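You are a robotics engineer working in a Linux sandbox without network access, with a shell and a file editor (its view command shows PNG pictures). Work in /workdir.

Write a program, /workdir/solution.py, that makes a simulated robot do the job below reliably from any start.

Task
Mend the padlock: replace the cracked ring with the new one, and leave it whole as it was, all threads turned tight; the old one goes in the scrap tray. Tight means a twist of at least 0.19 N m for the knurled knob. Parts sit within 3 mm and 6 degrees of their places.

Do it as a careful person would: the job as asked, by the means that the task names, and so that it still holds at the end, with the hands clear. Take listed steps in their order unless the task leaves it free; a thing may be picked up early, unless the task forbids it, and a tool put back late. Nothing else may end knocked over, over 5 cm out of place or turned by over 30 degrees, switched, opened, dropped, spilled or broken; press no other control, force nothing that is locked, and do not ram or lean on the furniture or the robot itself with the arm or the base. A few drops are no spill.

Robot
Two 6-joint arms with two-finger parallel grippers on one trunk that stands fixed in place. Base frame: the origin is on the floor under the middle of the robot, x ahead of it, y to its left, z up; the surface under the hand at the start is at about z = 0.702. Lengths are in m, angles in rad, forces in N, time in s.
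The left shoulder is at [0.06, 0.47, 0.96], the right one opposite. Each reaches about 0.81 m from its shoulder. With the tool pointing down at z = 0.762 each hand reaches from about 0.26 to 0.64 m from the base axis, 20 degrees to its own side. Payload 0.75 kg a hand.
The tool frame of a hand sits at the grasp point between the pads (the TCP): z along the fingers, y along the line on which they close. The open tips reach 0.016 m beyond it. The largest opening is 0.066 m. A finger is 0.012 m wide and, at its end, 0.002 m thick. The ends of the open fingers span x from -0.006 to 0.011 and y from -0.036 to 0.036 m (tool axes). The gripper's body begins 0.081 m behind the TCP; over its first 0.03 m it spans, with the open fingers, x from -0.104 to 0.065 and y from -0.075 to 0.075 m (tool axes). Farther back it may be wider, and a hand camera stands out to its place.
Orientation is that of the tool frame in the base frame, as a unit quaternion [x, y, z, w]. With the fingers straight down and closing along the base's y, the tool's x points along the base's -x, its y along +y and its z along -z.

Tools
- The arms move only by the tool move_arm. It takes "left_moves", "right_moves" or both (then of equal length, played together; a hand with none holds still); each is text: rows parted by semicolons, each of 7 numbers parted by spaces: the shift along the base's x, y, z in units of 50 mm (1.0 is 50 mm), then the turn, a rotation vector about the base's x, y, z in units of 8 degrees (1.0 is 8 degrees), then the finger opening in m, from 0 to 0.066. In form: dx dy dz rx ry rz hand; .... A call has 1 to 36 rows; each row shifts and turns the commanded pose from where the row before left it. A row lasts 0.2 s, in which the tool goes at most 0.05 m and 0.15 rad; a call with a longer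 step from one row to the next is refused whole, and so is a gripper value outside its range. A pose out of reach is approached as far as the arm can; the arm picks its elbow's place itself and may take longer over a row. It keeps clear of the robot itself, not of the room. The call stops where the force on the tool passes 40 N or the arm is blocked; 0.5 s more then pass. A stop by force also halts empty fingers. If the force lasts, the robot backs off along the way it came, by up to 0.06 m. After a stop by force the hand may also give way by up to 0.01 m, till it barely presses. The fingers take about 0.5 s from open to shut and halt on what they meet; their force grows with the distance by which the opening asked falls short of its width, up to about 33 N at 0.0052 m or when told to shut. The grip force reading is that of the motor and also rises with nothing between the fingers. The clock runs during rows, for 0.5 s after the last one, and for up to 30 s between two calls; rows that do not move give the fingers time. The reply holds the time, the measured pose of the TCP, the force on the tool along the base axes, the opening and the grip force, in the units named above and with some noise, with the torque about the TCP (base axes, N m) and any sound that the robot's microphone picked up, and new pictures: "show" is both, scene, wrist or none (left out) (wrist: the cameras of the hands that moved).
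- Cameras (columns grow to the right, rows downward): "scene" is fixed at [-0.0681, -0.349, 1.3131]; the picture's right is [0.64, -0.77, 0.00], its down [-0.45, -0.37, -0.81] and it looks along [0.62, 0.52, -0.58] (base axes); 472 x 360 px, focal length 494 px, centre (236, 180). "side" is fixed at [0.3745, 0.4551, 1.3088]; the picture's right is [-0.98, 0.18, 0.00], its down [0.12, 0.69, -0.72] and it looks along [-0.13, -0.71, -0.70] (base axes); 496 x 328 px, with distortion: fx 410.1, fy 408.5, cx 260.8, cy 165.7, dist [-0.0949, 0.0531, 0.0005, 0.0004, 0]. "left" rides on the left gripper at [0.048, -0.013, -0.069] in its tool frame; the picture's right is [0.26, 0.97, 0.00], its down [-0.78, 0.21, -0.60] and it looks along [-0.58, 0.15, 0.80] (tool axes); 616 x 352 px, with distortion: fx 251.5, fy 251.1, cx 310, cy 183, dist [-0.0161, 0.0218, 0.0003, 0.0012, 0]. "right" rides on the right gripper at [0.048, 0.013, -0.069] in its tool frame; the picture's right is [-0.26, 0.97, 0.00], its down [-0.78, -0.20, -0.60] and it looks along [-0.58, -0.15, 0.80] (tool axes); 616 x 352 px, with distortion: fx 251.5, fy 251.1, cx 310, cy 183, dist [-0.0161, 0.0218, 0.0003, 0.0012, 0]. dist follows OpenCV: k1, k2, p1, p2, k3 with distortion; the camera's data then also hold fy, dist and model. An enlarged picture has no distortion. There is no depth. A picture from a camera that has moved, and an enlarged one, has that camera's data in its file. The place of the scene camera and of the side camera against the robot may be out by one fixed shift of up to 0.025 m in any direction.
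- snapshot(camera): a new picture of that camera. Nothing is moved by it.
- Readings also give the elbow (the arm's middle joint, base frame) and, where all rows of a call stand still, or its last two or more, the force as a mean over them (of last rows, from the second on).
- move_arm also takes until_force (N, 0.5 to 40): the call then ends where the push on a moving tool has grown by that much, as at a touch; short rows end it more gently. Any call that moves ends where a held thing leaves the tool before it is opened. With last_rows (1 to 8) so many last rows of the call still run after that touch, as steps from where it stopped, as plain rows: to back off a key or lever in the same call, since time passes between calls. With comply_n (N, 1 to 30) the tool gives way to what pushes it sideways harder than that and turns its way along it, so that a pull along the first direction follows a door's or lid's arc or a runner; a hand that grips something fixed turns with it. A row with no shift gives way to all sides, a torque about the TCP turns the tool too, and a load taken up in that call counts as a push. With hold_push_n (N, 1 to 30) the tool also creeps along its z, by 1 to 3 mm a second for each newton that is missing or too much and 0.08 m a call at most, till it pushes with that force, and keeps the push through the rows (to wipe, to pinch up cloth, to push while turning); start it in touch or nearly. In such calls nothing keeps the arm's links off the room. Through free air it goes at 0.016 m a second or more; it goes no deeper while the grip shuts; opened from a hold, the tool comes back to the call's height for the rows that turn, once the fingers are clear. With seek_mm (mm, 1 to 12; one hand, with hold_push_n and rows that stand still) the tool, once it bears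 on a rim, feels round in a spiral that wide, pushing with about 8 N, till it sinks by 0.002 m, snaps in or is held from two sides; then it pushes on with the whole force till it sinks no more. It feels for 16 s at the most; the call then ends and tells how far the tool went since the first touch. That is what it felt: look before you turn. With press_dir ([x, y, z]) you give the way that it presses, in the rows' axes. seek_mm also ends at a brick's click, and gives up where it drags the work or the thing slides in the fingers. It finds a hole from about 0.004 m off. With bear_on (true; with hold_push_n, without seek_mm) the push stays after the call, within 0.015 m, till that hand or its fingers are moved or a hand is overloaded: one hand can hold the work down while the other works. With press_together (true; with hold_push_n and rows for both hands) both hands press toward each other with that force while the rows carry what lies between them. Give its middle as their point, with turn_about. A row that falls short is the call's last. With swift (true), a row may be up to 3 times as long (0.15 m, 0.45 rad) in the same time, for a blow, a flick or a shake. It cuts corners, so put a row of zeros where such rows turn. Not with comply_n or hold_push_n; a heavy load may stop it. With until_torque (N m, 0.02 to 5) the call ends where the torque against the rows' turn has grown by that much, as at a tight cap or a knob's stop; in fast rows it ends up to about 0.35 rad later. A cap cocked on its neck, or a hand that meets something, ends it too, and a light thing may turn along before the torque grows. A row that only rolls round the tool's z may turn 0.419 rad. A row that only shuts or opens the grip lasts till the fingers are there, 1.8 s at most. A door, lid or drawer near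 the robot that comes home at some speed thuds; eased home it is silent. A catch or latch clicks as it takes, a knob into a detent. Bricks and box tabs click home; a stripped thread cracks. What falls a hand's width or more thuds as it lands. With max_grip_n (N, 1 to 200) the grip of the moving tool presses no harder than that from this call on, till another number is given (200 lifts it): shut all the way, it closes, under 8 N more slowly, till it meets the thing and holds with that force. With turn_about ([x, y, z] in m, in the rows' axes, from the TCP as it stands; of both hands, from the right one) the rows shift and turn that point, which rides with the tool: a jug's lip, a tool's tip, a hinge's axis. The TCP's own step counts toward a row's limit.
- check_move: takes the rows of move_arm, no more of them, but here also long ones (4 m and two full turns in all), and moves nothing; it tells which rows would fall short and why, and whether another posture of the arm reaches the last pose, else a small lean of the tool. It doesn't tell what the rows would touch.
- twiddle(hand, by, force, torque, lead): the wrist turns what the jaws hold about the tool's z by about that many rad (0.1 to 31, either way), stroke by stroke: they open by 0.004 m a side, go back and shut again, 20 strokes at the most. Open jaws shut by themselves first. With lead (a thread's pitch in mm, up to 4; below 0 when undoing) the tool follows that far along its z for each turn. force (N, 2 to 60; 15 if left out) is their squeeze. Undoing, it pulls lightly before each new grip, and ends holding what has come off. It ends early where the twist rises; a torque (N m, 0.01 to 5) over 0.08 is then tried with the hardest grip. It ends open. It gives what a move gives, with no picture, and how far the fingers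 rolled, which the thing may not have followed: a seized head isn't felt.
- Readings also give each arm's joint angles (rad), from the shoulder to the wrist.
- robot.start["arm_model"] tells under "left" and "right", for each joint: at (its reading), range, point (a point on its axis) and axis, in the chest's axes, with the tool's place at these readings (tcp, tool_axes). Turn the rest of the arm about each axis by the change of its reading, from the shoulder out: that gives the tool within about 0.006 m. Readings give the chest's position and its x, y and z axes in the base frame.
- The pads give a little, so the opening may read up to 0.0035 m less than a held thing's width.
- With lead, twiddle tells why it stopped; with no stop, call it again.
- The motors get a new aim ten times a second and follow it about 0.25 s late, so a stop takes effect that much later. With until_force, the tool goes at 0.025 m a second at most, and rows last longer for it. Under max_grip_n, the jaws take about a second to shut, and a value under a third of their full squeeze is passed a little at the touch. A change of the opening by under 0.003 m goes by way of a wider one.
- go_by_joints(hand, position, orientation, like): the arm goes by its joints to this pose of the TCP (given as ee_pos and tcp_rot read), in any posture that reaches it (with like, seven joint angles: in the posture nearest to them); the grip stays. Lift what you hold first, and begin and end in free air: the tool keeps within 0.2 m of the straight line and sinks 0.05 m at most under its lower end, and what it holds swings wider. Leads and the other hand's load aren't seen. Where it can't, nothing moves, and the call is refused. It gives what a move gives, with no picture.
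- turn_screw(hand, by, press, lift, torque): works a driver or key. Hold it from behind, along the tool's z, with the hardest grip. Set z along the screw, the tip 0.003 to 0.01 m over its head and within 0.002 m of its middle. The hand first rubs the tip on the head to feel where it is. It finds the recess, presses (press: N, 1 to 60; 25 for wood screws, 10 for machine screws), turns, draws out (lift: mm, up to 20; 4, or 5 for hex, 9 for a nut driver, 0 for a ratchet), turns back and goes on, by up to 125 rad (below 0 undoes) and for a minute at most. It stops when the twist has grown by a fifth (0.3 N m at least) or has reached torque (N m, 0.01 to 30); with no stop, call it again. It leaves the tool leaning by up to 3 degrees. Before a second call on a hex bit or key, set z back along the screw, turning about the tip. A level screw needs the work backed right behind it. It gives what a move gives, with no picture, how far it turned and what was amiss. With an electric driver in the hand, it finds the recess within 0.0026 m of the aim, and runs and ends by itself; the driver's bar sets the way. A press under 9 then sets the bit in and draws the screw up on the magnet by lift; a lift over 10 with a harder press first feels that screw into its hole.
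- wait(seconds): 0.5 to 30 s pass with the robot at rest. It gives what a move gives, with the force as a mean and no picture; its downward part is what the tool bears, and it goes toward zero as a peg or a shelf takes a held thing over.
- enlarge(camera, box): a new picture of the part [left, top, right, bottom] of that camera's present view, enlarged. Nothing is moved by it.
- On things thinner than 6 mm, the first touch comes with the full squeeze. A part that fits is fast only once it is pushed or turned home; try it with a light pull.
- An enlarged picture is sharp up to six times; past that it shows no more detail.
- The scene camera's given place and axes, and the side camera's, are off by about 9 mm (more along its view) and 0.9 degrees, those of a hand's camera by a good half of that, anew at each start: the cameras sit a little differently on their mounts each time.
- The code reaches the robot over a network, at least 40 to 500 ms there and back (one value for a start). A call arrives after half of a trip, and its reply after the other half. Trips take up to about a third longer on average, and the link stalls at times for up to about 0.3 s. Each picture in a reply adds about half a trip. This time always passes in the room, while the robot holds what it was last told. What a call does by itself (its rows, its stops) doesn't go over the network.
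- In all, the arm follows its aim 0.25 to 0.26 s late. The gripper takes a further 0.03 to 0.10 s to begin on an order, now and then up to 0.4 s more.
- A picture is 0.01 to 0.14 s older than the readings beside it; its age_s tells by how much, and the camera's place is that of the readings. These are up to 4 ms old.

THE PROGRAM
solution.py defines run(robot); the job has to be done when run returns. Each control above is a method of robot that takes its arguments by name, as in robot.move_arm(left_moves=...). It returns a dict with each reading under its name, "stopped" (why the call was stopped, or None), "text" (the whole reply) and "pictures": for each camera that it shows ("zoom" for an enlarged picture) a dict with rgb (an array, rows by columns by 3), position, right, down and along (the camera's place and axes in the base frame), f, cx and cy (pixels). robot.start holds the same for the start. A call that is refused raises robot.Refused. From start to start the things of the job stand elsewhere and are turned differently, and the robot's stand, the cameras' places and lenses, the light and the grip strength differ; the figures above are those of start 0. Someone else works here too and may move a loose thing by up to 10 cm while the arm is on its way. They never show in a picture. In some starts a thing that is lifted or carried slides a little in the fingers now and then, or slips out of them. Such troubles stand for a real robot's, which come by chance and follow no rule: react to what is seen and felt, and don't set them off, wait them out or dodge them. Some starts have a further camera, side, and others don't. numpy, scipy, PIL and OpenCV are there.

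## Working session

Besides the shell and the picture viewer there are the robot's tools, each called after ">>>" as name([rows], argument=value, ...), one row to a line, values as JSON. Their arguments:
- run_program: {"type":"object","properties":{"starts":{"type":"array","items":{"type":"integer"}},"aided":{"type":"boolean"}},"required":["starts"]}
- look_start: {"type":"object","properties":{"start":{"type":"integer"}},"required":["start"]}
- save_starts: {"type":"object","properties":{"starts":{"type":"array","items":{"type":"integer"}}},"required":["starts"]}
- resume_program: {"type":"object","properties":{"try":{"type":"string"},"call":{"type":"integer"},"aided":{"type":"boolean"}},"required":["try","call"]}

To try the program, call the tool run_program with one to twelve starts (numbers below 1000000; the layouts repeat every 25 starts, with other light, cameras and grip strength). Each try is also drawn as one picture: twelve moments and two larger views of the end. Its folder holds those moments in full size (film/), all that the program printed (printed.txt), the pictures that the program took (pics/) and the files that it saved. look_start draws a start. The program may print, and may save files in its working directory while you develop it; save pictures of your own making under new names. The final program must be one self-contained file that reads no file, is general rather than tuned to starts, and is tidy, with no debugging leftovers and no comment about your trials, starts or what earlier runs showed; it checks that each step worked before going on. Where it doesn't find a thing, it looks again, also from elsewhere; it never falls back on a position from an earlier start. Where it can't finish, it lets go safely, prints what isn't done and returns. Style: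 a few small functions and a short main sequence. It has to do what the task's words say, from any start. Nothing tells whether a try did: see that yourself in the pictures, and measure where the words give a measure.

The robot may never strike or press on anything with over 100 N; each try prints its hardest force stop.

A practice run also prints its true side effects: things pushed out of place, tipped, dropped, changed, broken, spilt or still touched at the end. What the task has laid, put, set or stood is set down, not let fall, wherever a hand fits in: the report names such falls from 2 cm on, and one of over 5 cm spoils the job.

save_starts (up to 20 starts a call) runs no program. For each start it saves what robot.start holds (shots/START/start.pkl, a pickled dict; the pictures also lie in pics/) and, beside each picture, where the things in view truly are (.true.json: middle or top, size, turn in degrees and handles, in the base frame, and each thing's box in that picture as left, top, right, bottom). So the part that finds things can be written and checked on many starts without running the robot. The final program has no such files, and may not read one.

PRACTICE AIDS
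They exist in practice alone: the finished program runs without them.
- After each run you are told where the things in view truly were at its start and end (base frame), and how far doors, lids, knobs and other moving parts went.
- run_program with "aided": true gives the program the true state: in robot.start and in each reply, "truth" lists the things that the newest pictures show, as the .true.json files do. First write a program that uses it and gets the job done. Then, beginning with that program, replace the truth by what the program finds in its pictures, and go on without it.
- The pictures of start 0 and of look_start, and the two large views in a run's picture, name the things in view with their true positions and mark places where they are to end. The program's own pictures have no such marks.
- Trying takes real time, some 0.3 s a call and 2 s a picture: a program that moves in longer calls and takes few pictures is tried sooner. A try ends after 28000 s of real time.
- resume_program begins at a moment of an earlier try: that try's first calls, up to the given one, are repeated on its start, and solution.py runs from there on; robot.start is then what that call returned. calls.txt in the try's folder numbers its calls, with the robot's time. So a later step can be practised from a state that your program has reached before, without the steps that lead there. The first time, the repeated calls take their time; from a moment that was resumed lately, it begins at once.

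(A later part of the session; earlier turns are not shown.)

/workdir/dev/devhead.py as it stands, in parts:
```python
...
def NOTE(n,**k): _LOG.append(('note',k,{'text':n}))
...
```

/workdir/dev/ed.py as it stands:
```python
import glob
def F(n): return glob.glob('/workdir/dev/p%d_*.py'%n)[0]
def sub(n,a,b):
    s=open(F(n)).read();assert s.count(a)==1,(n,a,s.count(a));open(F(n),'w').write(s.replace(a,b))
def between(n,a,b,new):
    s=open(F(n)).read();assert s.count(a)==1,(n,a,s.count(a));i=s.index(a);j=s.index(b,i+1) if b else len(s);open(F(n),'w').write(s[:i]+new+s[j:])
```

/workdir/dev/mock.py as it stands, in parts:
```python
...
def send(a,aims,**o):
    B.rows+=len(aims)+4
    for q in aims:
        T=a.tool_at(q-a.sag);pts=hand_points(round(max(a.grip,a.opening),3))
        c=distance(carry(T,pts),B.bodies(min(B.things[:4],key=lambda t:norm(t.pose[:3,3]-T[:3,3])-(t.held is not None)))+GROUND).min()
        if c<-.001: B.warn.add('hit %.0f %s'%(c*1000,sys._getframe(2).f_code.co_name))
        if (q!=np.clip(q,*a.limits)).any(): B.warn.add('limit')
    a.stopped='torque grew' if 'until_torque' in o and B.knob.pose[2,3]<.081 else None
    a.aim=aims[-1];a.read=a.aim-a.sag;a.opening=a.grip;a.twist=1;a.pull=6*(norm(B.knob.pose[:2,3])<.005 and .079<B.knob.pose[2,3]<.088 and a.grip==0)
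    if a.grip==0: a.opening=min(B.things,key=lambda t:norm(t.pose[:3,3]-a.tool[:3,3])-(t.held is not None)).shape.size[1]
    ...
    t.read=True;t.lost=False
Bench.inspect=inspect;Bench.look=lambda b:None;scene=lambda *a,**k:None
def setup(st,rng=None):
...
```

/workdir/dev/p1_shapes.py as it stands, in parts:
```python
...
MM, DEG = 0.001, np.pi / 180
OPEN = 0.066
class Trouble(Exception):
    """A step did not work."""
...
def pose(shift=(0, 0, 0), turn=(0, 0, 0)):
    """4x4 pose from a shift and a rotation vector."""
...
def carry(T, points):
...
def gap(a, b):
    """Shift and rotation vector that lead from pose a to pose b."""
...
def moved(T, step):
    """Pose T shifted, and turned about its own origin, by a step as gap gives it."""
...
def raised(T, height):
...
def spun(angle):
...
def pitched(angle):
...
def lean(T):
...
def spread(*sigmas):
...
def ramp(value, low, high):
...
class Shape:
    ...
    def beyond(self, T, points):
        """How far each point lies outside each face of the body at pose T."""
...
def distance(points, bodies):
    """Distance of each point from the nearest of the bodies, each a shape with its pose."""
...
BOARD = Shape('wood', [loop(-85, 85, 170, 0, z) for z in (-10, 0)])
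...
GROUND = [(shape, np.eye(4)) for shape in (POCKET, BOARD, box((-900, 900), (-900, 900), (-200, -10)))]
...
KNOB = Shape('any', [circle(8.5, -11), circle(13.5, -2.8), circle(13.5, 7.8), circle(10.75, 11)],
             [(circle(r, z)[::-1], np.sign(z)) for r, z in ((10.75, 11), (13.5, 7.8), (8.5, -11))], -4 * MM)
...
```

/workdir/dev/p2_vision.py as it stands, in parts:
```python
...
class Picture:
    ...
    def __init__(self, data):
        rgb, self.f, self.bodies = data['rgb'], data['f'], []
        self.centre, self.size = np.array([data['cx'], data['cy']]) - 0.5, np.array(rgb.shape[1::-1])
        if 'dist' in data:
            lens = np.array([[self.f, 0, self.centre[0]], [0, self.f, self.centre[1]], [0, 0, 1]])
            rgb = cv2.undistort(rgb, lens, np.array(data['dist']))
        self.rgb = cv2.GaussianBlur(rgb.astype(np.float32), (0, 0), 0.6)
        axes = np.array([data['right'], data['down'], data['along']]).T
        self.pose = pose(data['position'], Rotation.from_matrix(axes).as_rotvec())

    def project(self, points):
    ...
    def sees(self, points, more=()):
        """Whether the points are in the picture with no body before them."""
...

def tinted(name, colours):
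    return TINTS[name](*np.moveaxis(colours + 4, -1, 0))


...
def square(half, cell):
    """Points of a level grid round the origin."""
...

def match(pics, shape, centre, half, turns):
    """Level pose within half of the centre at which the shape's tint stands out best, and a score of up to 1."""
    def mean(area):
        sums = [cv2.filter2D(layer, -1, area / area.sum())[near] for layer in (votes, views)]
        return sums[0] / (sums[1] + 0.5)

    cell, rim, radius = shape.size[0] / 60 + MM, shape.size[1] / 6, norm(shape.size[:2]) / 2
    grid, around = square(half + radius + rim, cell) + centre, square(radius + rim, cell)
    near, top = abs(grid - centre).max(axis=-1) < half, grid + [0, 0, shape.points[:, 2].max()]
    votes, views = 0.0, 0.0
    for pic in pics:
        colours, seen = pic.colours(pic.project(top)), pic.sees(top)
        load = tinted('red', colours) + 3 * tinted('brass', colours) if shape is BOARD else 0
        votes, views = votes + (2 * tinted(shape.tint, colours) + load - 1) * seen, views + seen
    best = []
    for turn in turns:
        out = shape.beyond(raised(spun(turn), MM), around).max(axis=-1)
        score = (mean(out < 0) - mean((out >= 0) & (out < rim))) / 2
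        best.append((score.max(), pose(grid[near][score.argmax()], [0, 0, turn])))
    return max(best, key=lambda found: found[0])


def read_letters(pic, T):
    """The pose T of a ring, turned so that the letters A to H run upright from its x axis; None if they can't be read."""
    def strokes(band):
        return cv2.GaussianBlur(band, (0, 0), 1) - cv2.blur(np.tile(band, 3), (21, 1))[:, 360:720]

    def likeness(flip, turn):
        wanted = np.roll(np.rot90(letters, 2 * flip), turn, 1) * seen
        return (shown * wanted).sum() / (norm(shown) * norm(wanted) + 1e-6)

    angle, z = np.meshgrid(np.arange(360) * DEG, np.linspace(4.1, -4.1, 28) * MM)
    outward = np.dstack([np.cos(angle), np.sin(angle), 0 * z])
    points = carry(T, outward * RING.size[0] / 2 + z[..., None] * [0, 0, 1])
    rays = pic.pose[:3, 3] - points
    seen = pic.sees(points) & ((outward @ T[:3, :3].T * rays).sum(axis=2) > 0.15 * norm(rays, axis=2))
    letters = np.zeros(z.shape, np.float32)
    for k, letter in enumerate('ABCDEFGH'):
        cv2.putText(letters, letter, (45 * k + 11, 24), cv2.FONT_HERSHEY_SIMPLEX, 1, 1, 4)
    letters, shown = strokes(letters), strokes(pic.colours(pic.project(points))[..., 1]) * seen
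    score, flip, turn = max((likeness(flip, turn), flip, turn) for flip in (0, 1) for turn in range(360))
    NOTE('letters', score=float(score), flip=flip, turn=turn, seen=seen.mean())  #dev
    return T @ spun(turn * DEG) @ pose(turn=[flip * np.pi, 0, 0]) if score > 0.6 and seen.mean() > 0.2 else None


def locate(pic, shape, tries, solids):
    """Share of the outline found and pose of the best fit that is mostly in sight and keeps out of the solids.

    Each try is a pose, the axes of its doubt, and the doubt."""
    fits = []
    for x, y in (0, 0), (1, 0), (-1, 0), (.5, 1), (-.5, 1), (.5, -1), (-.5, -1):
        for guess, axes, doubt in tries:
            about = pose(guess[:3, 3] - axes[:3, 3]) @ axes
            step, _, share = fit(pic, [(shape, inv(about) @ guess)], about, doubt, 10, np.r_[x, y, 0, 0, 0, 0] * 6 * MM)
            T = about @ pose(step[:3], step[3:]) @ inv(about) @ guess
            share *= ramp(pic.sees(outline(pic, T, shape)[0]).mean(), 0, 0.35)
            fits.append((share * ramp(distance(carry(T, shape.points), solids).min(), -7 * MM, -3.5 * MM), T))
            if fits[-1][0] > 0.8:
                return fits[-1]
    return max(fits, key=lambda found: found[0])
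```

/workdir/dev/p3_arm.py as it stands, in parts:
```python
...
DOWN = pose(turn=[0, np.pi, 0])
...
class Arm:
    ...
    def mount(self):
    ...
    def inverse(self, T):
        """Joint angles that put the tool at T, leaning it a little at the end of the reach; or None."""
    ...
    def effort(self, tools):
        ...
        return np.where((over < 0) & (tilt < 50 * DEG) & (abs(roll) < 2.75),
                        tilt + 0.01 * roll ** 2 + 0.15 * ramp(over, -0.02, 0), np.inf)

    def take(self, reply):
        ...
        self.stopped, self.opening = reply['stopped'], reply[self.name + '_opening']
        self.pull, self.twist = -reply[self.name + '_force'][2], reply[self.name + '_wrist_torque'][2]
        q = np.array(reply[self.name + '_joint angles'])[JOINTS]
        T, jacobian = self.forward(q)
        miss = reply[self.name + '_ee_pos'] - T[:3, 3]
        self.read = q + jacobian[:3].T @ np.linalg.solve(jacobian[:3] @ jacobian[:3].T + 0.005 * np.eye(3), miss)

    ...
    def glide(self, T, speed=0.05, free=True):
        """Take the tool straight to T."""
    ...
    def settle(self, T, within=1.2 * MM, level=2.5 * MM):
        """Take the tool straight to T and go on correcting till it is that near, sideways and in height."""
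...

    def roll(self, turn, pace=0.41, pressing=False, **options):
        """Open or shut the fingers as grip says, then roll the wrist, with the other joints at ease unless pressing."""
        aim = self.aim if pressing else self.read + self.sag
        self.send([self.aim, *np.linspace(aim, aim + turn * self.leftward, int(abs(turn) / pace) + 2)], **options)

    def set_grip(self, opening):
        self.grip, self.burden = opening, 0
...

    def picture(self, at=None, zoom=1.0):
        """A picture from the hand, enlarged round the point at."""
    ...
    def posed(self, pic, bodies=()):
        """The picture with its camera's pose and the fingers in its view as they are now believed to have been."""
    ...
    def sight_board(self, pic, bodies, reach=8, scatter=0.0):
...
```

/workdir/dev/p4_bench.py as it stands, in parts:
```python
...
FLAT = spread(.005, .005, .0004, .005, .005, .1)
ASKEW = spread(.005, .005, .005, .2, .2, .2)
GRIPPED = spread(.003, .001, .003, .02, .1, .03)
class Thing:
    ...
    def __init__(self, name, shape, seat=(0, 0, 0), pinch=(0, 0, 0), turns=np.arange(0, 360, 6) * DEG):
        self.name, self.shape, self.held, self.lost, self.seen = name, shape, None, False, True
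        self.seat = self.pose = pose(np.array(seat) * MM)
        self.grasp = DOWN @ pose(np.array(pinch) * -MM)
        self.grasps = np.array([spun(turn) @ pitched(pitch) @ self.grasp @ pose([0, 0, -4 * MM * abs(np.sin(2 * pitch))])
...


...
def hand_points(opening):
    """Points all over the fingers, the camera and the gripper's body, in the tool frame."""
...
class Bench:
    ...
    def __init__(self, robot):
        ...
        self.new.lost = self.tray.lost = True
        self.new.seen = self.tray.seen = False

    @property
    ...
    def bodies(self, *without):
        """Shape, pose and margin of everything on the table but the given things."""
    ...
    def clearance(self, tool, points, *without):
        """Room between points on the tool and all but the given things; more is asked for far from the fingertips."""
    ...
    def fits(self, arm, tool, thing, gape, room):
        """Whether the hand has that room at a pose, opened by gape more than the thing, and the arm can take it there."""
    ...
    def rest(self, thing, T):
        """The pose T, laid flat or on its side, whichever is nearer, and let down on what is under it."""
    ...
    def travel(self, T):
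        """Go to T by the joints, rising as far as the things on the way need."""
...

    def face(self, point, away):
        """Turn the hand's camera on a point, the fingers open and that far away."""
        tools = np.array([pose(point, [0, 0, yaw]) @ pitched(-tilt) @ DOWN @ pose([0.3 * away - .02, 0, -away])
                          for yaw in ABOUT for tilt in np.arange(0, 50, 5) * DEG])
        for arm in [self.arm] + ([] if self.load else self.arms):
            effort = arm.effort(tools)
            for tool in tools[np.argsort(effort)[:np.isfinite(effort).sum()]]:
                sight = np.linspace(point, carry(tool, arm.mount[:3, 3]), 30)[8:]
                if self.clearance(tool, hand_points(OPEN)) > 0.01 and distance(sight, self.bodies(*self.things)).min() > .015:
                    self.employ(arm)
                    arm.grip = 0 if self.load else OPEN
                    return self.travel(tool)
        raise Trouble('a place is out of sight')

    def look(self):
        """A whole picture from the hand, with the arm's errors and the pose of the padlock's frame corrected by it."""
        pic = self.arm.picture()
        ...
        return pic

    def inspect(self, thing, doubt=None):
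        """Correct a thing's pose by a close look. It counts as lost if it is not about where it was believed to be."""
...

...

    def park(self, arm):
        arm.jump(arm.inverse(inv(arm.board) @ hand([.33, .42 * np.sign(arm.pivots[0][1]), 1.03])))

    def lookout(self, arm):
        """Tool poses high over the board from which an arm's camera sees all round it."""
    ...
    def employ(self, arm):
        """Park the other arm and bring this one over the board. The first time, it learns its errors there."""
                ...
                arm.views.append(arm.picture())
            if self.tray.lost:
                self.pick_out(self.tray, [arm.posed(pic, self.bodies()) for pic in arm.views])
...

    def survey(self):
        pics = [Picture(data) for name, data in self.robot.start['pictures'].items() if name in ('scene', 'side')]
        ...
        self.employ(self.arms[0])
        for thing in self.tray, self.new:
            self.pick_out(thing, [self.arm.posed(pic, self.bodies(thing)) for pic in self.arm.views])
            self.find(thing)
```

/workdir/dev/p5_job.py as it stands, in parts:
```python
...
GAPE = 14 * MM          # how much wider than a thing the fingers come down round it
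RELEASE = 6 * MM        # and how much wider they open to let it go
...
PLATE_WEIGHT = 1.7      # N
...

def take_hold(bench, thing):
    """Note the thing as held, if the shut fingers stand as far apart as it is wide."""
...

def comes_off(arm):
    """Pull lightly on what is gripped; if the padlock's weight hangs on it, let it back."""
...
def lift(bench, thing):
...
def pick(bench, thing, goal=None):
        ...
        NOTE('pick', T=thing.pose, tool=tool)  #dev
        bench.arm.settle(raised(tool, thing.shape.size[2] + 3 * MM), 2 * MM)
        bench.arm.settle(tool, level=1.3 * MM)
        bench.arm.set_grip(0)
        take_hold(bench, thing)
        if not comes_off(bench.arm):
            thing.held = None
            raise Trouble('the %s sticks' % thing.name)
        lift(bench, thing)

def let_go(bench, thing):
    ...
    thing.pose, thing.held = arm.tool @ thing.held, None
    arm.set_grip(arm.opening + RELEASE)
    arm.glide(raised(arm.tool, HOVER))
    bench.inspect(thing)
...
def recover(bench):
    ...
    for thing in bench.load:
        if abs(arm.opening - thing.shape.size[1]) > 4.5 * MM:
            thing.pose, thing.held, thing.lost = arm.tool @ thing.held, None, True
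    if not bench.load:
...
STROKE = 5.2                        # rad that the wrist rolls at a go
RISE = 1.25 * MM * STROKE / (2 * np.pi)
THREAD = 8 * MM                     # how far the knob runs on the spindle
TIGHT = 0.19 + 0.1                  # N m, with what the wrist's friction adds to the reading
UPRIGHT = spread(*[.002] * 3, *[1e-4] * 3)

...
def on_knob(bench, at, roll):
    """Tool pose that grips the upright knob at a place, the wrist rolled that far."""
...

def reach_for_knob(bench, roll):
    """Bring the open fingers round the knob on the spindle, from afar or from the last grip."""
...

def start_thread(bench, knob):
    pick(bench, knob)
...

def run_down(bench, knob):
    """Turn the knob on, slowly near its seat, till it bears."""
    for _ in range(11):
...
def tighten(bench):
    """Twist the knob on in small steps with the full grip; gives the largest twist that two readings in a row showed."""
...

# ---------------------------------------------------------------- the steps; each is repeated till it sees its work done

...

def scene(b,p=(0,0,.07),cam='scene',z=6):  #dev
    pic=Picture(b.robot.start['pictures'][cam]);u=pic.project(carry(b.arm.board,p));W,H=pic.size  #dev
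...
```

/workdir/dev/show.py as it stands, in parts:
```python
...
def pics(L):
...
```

View /workdir/v/a.png

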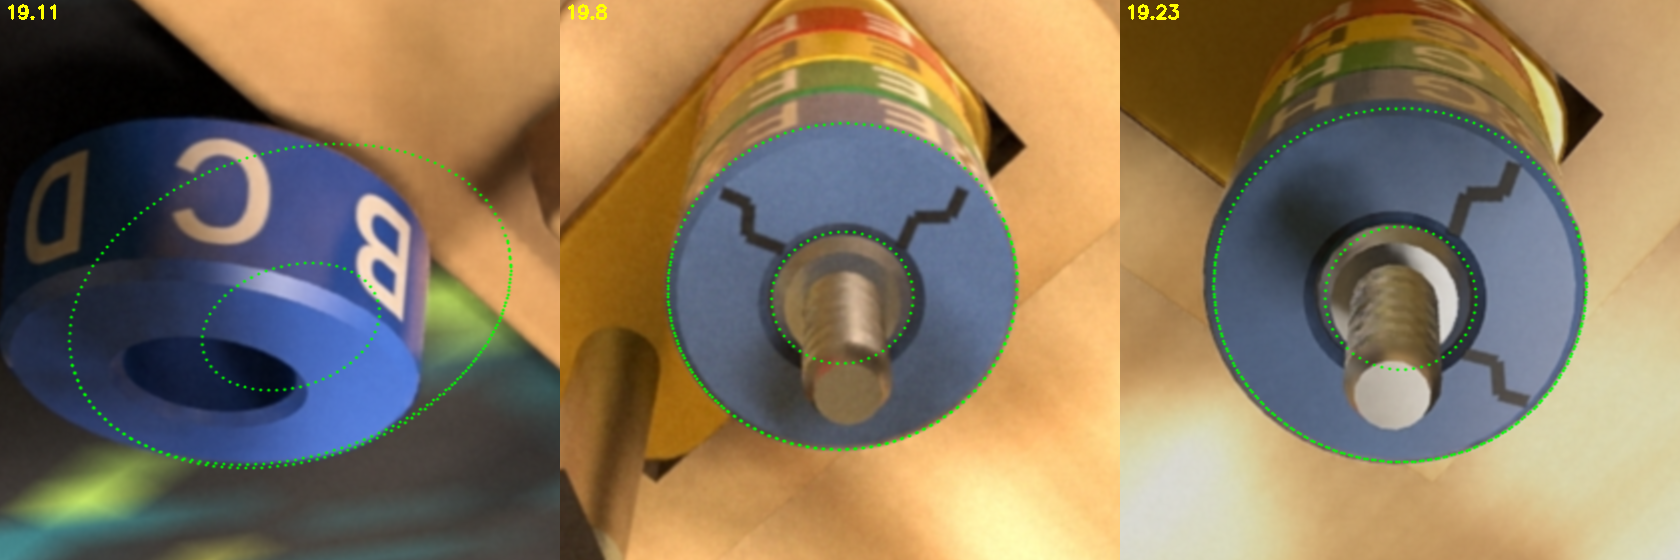

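```bash
cd /workdir && mkdir -p dev/v19 && cp dev/p?_*.py dev/v19/ && python3 - <<'E'
exec(open('dev/ed.py').read())
sub(2,"rgb, self.f, self.bodies = data['rgb'], data['f'], []","rgb, self.f, self.bodies, self.earlier = data['rgb'], data['f'], [], None")
sub(2,'''

def tinted(name, colours):''','''
    def changed(self, points):
        """How much, from 0 to 1, the points look different from what an earlier picture from the same place showed."""
        if self.earlier is None:
            return 0
        now, pixels = self.colours(self.project(points)), self.earlier.project(points)
        differences = [norm(np.sqrt(now + 10) - np.sqrt(self.earlier.colours(pixels + shift) + 10), axis=-1)
                       for shift in itertools.product((-1, 0, 1), repeat=2)]
        return ramp(np.min(differences, axis=0), 0.8, 2.5) * self.earlier.sees(points)


def tinted(name, colours):''')
between(2,"def match(pics","def read_letters",'''def match(pics, shape, centre, half, turns):
    """Level poses within half (x, y) of the centre at which the shape stands out by its tint or as a change, best first."""
    def mean(area):
        sums = [cv2.filter2D(layer, -1, area / area.sum())[near] for layer in (votes, views)]
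        return sums[0] / (sums[1] + 0.5)

    cell, rim, radius = shape.size[0] / 60 + MM, shape.size[1] / 6, norm(shape.size[:2]) / 2
    grid, around = square(max(half) + radius + rim, cell) + centre, square(radius + rim, cell)
    near, top = (abs(grid - centre)[..., :2] < half).all(axis=-1), grid + [0, 0, shape.points[:, 2].max()]
    votes, views, scores = 0.0, 0.0, []
    for pic in pics:
        colours, seen = pic.colours(pic.project(top)), pic.sees(top)
        more = tinted('red', colours) + 3 * tinted('brass', colours) if shape is BOARD else 2 * pic.changed(top)
        votes, views = votes + (2 * tinted(shape.tint, colours) + more - 1) * seen, views + seen
    for turn in turns:
        out = shape.beyond(raised(spun(turn), MM), around).max(axis=-1)
        scores.append((mean(out < 0) - mean((out >= 0) & (out < rim))) / 2)
    scores, spots = np.array(scores), grid[near]
    while scores.max() > 0.12:
        turn, spot = np.unravel_index(scores.argmax(), scores.shape)
        NOTE('match', thing=shape.tint, score=scores.max(), T=pose(spots[spot], [0, 0, turns[turn]]))  #dev
        yield pose(spots[spot], [0, 0, turns[turn]])
        scores[:, norm(spots - spots[spot], axis=1) < 1.5 * radius] = 0


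''')
between(2,"def read_letters(pic, T):","    def strokes",'''def read_letters(pic, T, known):
    """The pose T of a ring, turned so that the letters A to H run upright from its x axis; None if they can't be read.

    If they are known to do so roughly, less of them has to be made out."""
''')
sub(2,"""        return (shown * wanted).sum() / (norm(shown) * norm(wanted) + 1e-6)
""","""        expected = known and not flip and abs(turn) < 20
        enough = seen.mean() > (0.1 if expected else 0.19)
        return enough * (shown * wanted).sum() / (norm(shown) * norm(wanted) + 1e-6) + 0.12 * expected
""")
sub(2,"for turn in range(360))","for turn in range(-180, 180))")
sub(2,"if score > 0.6 and seen.mean() > 0.2 else None","if score > 0.62 else None")
sub(2,"""            if fits[-1][0] > 0.8:
                return fits[-1]
    return max(fits, key=lambda found: found[0])
""","""        best = max(fits, key=lambda found: found[0])
        if best[0] > 0.8:
            break
    return best
""")
sub(3,"        self.pull, self.twist = -reply[self.name + '_force'][2], reply[self.name + '_wrist_torque'][2]\n","")
sub(3,"        miss = reply[self.name + '_ee_pos'] - T[:3, 3]\n","        self.pull, self.twist = -reply[self.name + '_force'][2], -T[:3, 2] @ reply[self.name + '_wrist_torque']\n        miss = reply[self.name + '_ee_pos'] - T[:3, 3]\n")
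sub(3,"0.15 * ramp(over, -0.02, 0)","0.7 * ramp(over, -0.035, 0)")
between(3,"    def roll(self","    def set_grip",'''    def roll(self, turn, pace=0.41, pressing=False, **options):
        """Roll the wrist to the left, by pace in each row, with the other joints at ease unless pressing."""
        aim = self.aim if pressing else self.read + self.sag
        self.send(np.linspace(aim, aim + turn * self.leftward, int(abs(turn) / pace) + 2), **options)

''')
sub(4,"ASKEW = spread(","ATTITUDES = [spun(yaw) for yaw in ABOUT[::6]] + [pose(turn=spun(yaw)[:3, 0] * tilt * DEG)\n                                                 for tilt, step in ((22, 6), (90, 2), (180, 24)) for yaw in ABOUT[::step]]\nASKEW = spread(")
sub(4,"self.lost, self.seen = name, shape, None, False, True","self.lost, self.read = name, shape, None, False, False")
sub(4,"        self.new.seen = self.tray.seen = False\n","        self.new.pose = self.tray.pose = None\n")
between(4,"    def face(self","    def look(",'''    def face(self, point, away):
        """Turn a hand's camera on a point, the fingers that far away; gives whether that could be done."""
        tools = np.array([pose(point, [0, 0, yaw]) @ pitched(-tilt) @ DOWN @ pose([0.3 * away - .02, 0, -away])
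                          for yaw in ABOUT for tilt in np.arange(0, 50, 5) * DEG])
        for arm in [self.arm] + ([] if self.load else self.arms):
            effort = arm.effort(tools)
            for tool in tools[np.argsort(effort)[:np.isfinite(effort).sum()]]:
                sight = np.linspace(point, carry(tool, arm.mount[:3, 3]), 30)[8:]
                if self.clearance(tool, hand_points(OPEN), *self.load) > 0.015 < distance(sight, self.bodies(*self.things)).min():
                    self.employ(arm)
                    arm.grip = 0 if self.load else OPEN
                    self.travel(tool)
                    return True
        return False

''')
between(4,"    def inspect(self","    def park(",'''    def spot(self, thing, tries):
        """Correct a thing's pose by a close look, starting from tries (pose, doubt); gives whether it was made out."""
        pic = self.look()
        if thing is not self.knob:
            zoom = np.clip((0.85 if len(tries) < 3 else 0.6) * norm(gap(pic.pose, thing.pose)[:3]) / thing.shape.size[0], 1, 2.5)
            pic = self.arm.picture(thing.pose[:3, 3], zoom)
        axes = np.eye(4) if thing.held is None else self.arm.tool
        share, T = locate(self.arm.posed(pic, self.bodies(thing)), thing.shape, [(axes @ T, axes, doubt) for T, doubt in tries],
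                          self.bodies(*self.things) + GROUND)
        NOTE('inspect', thing=thing.name, step=gap(thing.pose, T), share=share, T=T)  #dev
        thing.lost = share < (0.66 if len(tries) > 1 else 0.58)
        thing.read &= not thing.lost
        if not thing.lost:
            lettered = read_letters(pic, T, thing.read) if thing is self.new else None
            thing.pose, thing.read = T if lettered is None else lettered, thing.read or lettered is not None
            drop, ray = gap(thing.pose, self.rest(thing, thing.pose)), gap(T, pic.pose)[:3]
            if thing.held is not None:
                thing.held = inv(axes) @ thing.pose
                NOTE('held', step=gap(inv(thing.grasp), thing.held))  #dev
            elif len(tries) > 1 and abs(drop[2]) < 3.5 * MM and norm(drop[3:]) < 6.5 * DEG:
                thing.pose = moved(thing.pose, np.r_[ray * drop[2] / ray[2], drop[3:]])
        return not thing.lost

    def inspect(self, thing, doubt=None):
        """Correct the pose of a thing that has to be about where it is believed to be."""
        if thing.held is not None:
            tries = [(thing.held, GRIPPED)]
        else:
            tries = [(self.rest(thing, thing.pose), FLAT), (thing.pose, ASKEW)] if doubt is None else [(thing.pose, doubt)]
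        if not self.spot(thing, tries):
            raise Trouble('the %s is not where it should be' % thing.name)

    def likely(self, thing, pics):
        """The few likeliest poses of a thing on the table."""
        turns = ABOUT / 2 if thing in (self.plate, self.tray) else [0]
        return itertools.islice(match(pics, thing.shape, [0, 0, 4 * MM], (.25, .35), turns), 4)

    def guesses(self, thing):
        """Where to look for a lost thing: under its last place, then where views from high up suggest."""
        if thing.pose is not None:
            yield thing.pose
        for arm in [self.arm] if self.load else self.arms:
            self.employ(arm)
            pics, arm.grip = [], 0 if self.load else OPEN
            for tool, earlier in zip(self.lookout(arm), arm.views):
                self.travel(tool)
                pics.append(arm.posed(self.look(), self.bodies()))
                pics[-1].earlier = arm.posed(earlier, earlier.things)
            yield from self.likely(thing, pics)

    def find(self, thing):
        """Search for a thing if it is lost."""
        if thing.lost and thing.held is None:
            for guess in self.guesses(thing):
                thing.pose = self.rest(thing, guess)
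                tries = [(self.rest(thing, thing.pose @ turn), ASKEW) for turn in ATTITUDES]
                if self.face(thing.pose[:3, 3], 0.03 + thing.shape.size[0]) and self.spot(thing, tries):
                    return
            thing.pose = None
            raise Trouble('the %s is not to be found' % thing.name)

''')
between(4,"            if self.tray.lost:","    def survey",'''            self.sketch(arm.views)
            for reach in (16, 8):
                arm.doubt = doubt
                seen = [arm.sight_board(pic, self.bodies(), reach) for pic in arm.views]
            for pic in arm.views:
                pic.things = self.bodies()

    def sketch(self, pics):
        """Note the likeliest places of the things that have not been seen yet."""
        for thing in self.tray, self.new:
            if thing.pose is None:
                thing.pose = next(self.likely(thing, [self.arm.posed(pic, self.bodies()) for pic in pics]), None)
                thing.lost = thing.pose is None

''')
between(4,"        for thing in self.tray, self.new:\n            self.pick_out",None,'''        for thing in self.tray, self.new:
            thing.pose, thing.lost = None, True
        self.sketch(self.arm.views)
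        for thing in self.tray, self.new:
            thing.lost = True
            self.find(thing)


''')
between(5,"def take_hold(bench, thing):","def comes_off",'''def close_on(arm, thing, tool):
    """Come down round a thing and shut the fingers; they have to stay at its height and as far apart as it is wide."""
    arm.settle(raised(tool, thing.shape.size[2] + 3 * MM), 2 * MM, 5 * MM)
    arm.settle(tool, level=thing.leeway - MM)
    arm.set_grip(0)
    NOTE('closed', miss=gap(arm.tool, tool), opening=arm.opening)  #dev
    if not holds(arm, thing) or abs(gap(arm.tool, tool)[2]) > thing.leeway:
        raise Trouble('the fingers did not meet the %s squarely' % thing.name)


def holds(arm, thing):
    return abs(arm.opening - thing.shape.size[1]) < 4.5 * MM


def take_hold(bench, thing):
    thing.held = inv(bench.arm.tool) @ thing.pose
    thing.held[1, 3], bench.arm.burden = 0, PLATE_WEIGHT * (thing is bench.plate)


''')
sub(4,"        self.grasp = DOWN","        self.leeway = 1.5 * MM + shape.size[2] / 13\n        self.grasp = DOWN")
sub(5,"""        bench.arm.settle(raised(tool, thing.shape.size[2] + 3 * MM), 2 * MM)
        bench.arm.settle(tool, level=1.3 * MM)
        bench.arm.set_grip(0)
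""","        close_on(bench.arm, thing, tool)\n")
sub(5,"        if abs(arm.opening - thing.shape.size[1]) > 4.5 * MM:\n            thing.pose, thing.held","        if not holds(arm, thing):\n            thing.pose, thing.held")
sub(5,"    arm.set_grip(arm.opening + RELEASE)\n    arm.glide","    arm.set_grip(arm.opening + (GAPE if bench.fits(arm, raised(arm.tool, 4 * MM), thing, GAPE, 0) else RELEASE))\n    arm.glide")
between(5,"def reach_for_knob(","def start_thread",'''def grip_knob(bench, roll):
    """Grip the knob on the spindle with the wrist rolled that far."""
    bench.employ(bench.arms[0])
    arm, knob = bench.arm, bench.knob
    arm.grip, knob.pose = KNOB.size[1] + GAPE, pose(knob.pose[:3, 3])
    above = raised(on_knob(bench, knob.pose[:3, 3], roll), 0.03)
    if norm(gap(arm.tool, above)[:3]) < 0.012 and lean(arm.tool) > 175 * DEG:
        arm.roll((arm.inverse(above) - arm.q) @ arm.leftward)
    else:
        bench.travel(above)
    bench.inspect(knob, UPRIGHT)
    close_on(arm, knob, on_knob(bench, knob.pose[:3, 3], roll))


def leave_knob(arm):
    arm.roll(0)
    arm.set_grip(KNOB.size[1] + GAPE)
    arm.glide(raised(arm.tool, 0.03))


def wandered(arm, start):
    """Whether the fingers have slid sideways, as they do on a knob that doesn't turn with them."""
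    return norm(gap(start, arm.tool)[:2]) > 4 * MM


def unscrew(bench, knob):
    for _ in range(14):
        grip_knob(bench, -STROKE / 2)
        arm, start = bench.arm, bench.arm.tool
        arm.roll(0.4, pace=0.1)
        NOTE('loosen', twist=arm.twist, step=gap(start, arm.tool))  #dev
        if -arm.twist < STIFF and not wandered(arm, start):
            arm.roll(STROKE - 0.4)
            knob.pose = raised(knob.pose, RISE)
            take_hold(bench, knob)
            if knob.pose[2, 3] - knob.seat[2, 3] > THREAD - 1.5 * RISE and comes_off(arm):
                return lift(bench, knob)
            knob.held = None
        leave_knob(arm)
    raise Trouble('the knob does not come off')


''')
sub(5,"""    if not comes_off(bench.arm):
        knob.held = None
""","""    if not comes_off(bench.arm):
        knob.held = None
        leave_knob(bench.arm)
""")
between(5,"def run_down(","# ---------------------------------------------------------------- the steps",'''def tighten(arm):
    """Turn the gripped knob on in steps, small ones once it resists; gives whether two readings in a row showed it tight."""
    start, twists, turned = arm.tool, [0, 0], 0
    while turned < STROKE and min(twists[-2:]) < TIGHT and not wandered(arm, start):
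        step = 0.02 if max(twists[-5:]) > STIFF else 0.18
        arm.send([arm.aim - step * arm.leftward] * 2)
        twists.append(arm.twist)
        turned += step
    NOTE('twists', twists=np.round(twists[2:], 2).tolist(), step=gap(start, arm.tool))  #dev
    return min(twists[-2:]) >= TIGHT


def wind_on(bench, knob):
    """Turn the knob on, stroke by stroke, till it is tight."""
    for _ in range(14):
        grip_knob(bench, STROKE / 2)
        far = knob.pose[2, 3] - knob.seat[2, 3] > 2.6 * RISE
        bench.arm.roll(-STROKE * far, until_torque=STIFF)
        tight = not far and tighten(bench.arm)
        leave_knob(bench.arm)
        if tight:
            return
    raise Trouble('the knob does not get tight')


''')
sub(5,"UPRIGHT = spread","STIFF = 0.11                        # and what a knob that runs freely stays under\nUPRIGHT = spread")
between(5,"    run_down(bench, knob)\n","def scene(",'''    wind_on(bench, knob)
    bench.inspect(knob, UPRIGHT)
    return norm(gap(knob.pose, bench.frame @ knob.seat)[:3]) < 2.5 * MM


''')
E
sed -i 's/^Bench.inspect=inspect;/Bench.inspect=inspect;/' dev/mock.py
python3 - <<'E'
s=open('/workdir/dev/mock.py').read()
s=s.replace("a.stopped='torque grew' if 'until_torque' in o and B.knob.pose[2,3]<.081 else None","a.stopped=None\n    if 'until_torque' in o: B.knob.pose=raised(B.knob.pose,-RISE)")
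open('/workdir/dev/mock.py','w').write(s)
E
export OMP_NUM_THREADS=1 OPENBLAS_NUM_THREADS=1; python3 dev/mock.py 1 8 11 18 20 23| uniq; python3 dev/moves.py 19.6 120 141 | grep "new ring" | tr '\n' '|' | sed 's/  */ /g'
```

```text
1 lllrll 8.5s sim 448s s(0,80) p(19,0)/10 s(20,130)/10 p(0,0)/10 s(-106,63)/10 p(-65,-62)/5 p(20,129)/5 p(0,79)  
8 rrrrrr 9.5s sim 465s s(-50,-130) p(19,0)/10 s(-40,80)/10 p(0,0)/5 s(21,-96)/5 p(-66,133)/30 s(-60,-70)/30 p(-59,-70)/5 p(-39,80)/15 p(-49,-129)  
11 lll 17.7s sim 424s s(10,70) p(19,0)/10 s(-40,-80)/10 p(0,0)/5 s(-8,133)/5 p(98,-41)/38 s(40,-80)/45 p(40,-79)/20 s(40,-100)/20 p(40,-99)/20 s(40,-100)/20 p(40,-99)/20 s(40,-100)/20 p(40,-99)/20 s(40,-100)/20 p(40,-99)/20 s(40,-100)/20 p(40,-99)/20 s(40,-100)/20 p(40,-99)/20 s(39,-100)/20 p(40,-99)/20 s(40,-100)/20 p(40,-99)/20 s(40,-100)/20 FAIL no success with the new ring 
18 rrrlrr 10.4s sim 454s s(-60,-20) p(19,0)/15 s(-50,80)/15 p(0,0)/10 s(0,-115)/10 p(12,124)/25 p(-49,80)/20 p(-59,-19)  
20 llllll 10.7s sim 449s s(0,80) p(19,0)/15 s(-50,110)/15 p(0,0)/10 s(0,-115)/30 p(7,176)/34 p(-49,109)/5 p(0,79)  
23 llllll 7.4s sim 435s s(20,80) p(19,0)/10 s(40,130)/10 p(0,0)/10 s(-60,133)/10 p(98,50)/19 p(40,129)/5 p(20,79)  
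120 new ring [-92 222 43 -8 1]|122 inspect new ring 0.85 [-91.9 222.1 42.2] tilt 2|123 new ring [ 0 3 99 -101 2]|125 inspect new ring 0.90 [ -0.8 3.4 100.6] tilt 2|126 new ring [ -2 0 86 -90 1]|128 new ring [ -1 1 83 -89 0]|129 new ring [ 0 0 80 -89 0]|130 new ring [ 0 0 76 -89 0]|131 new ring [ 1 0 72 -89 0]|132 new ring [ 1 0 67 -89 0]|133 new ring [ -1 1 62 -89 0]|134 new ring [ -1 1 59 -89 0]|135 new ring [ -1 1 55 -89 0]|140 inspect new ring 0.86 [-0.4 0.2 54.7] tilt 0|140 # fit_on new ring|
```

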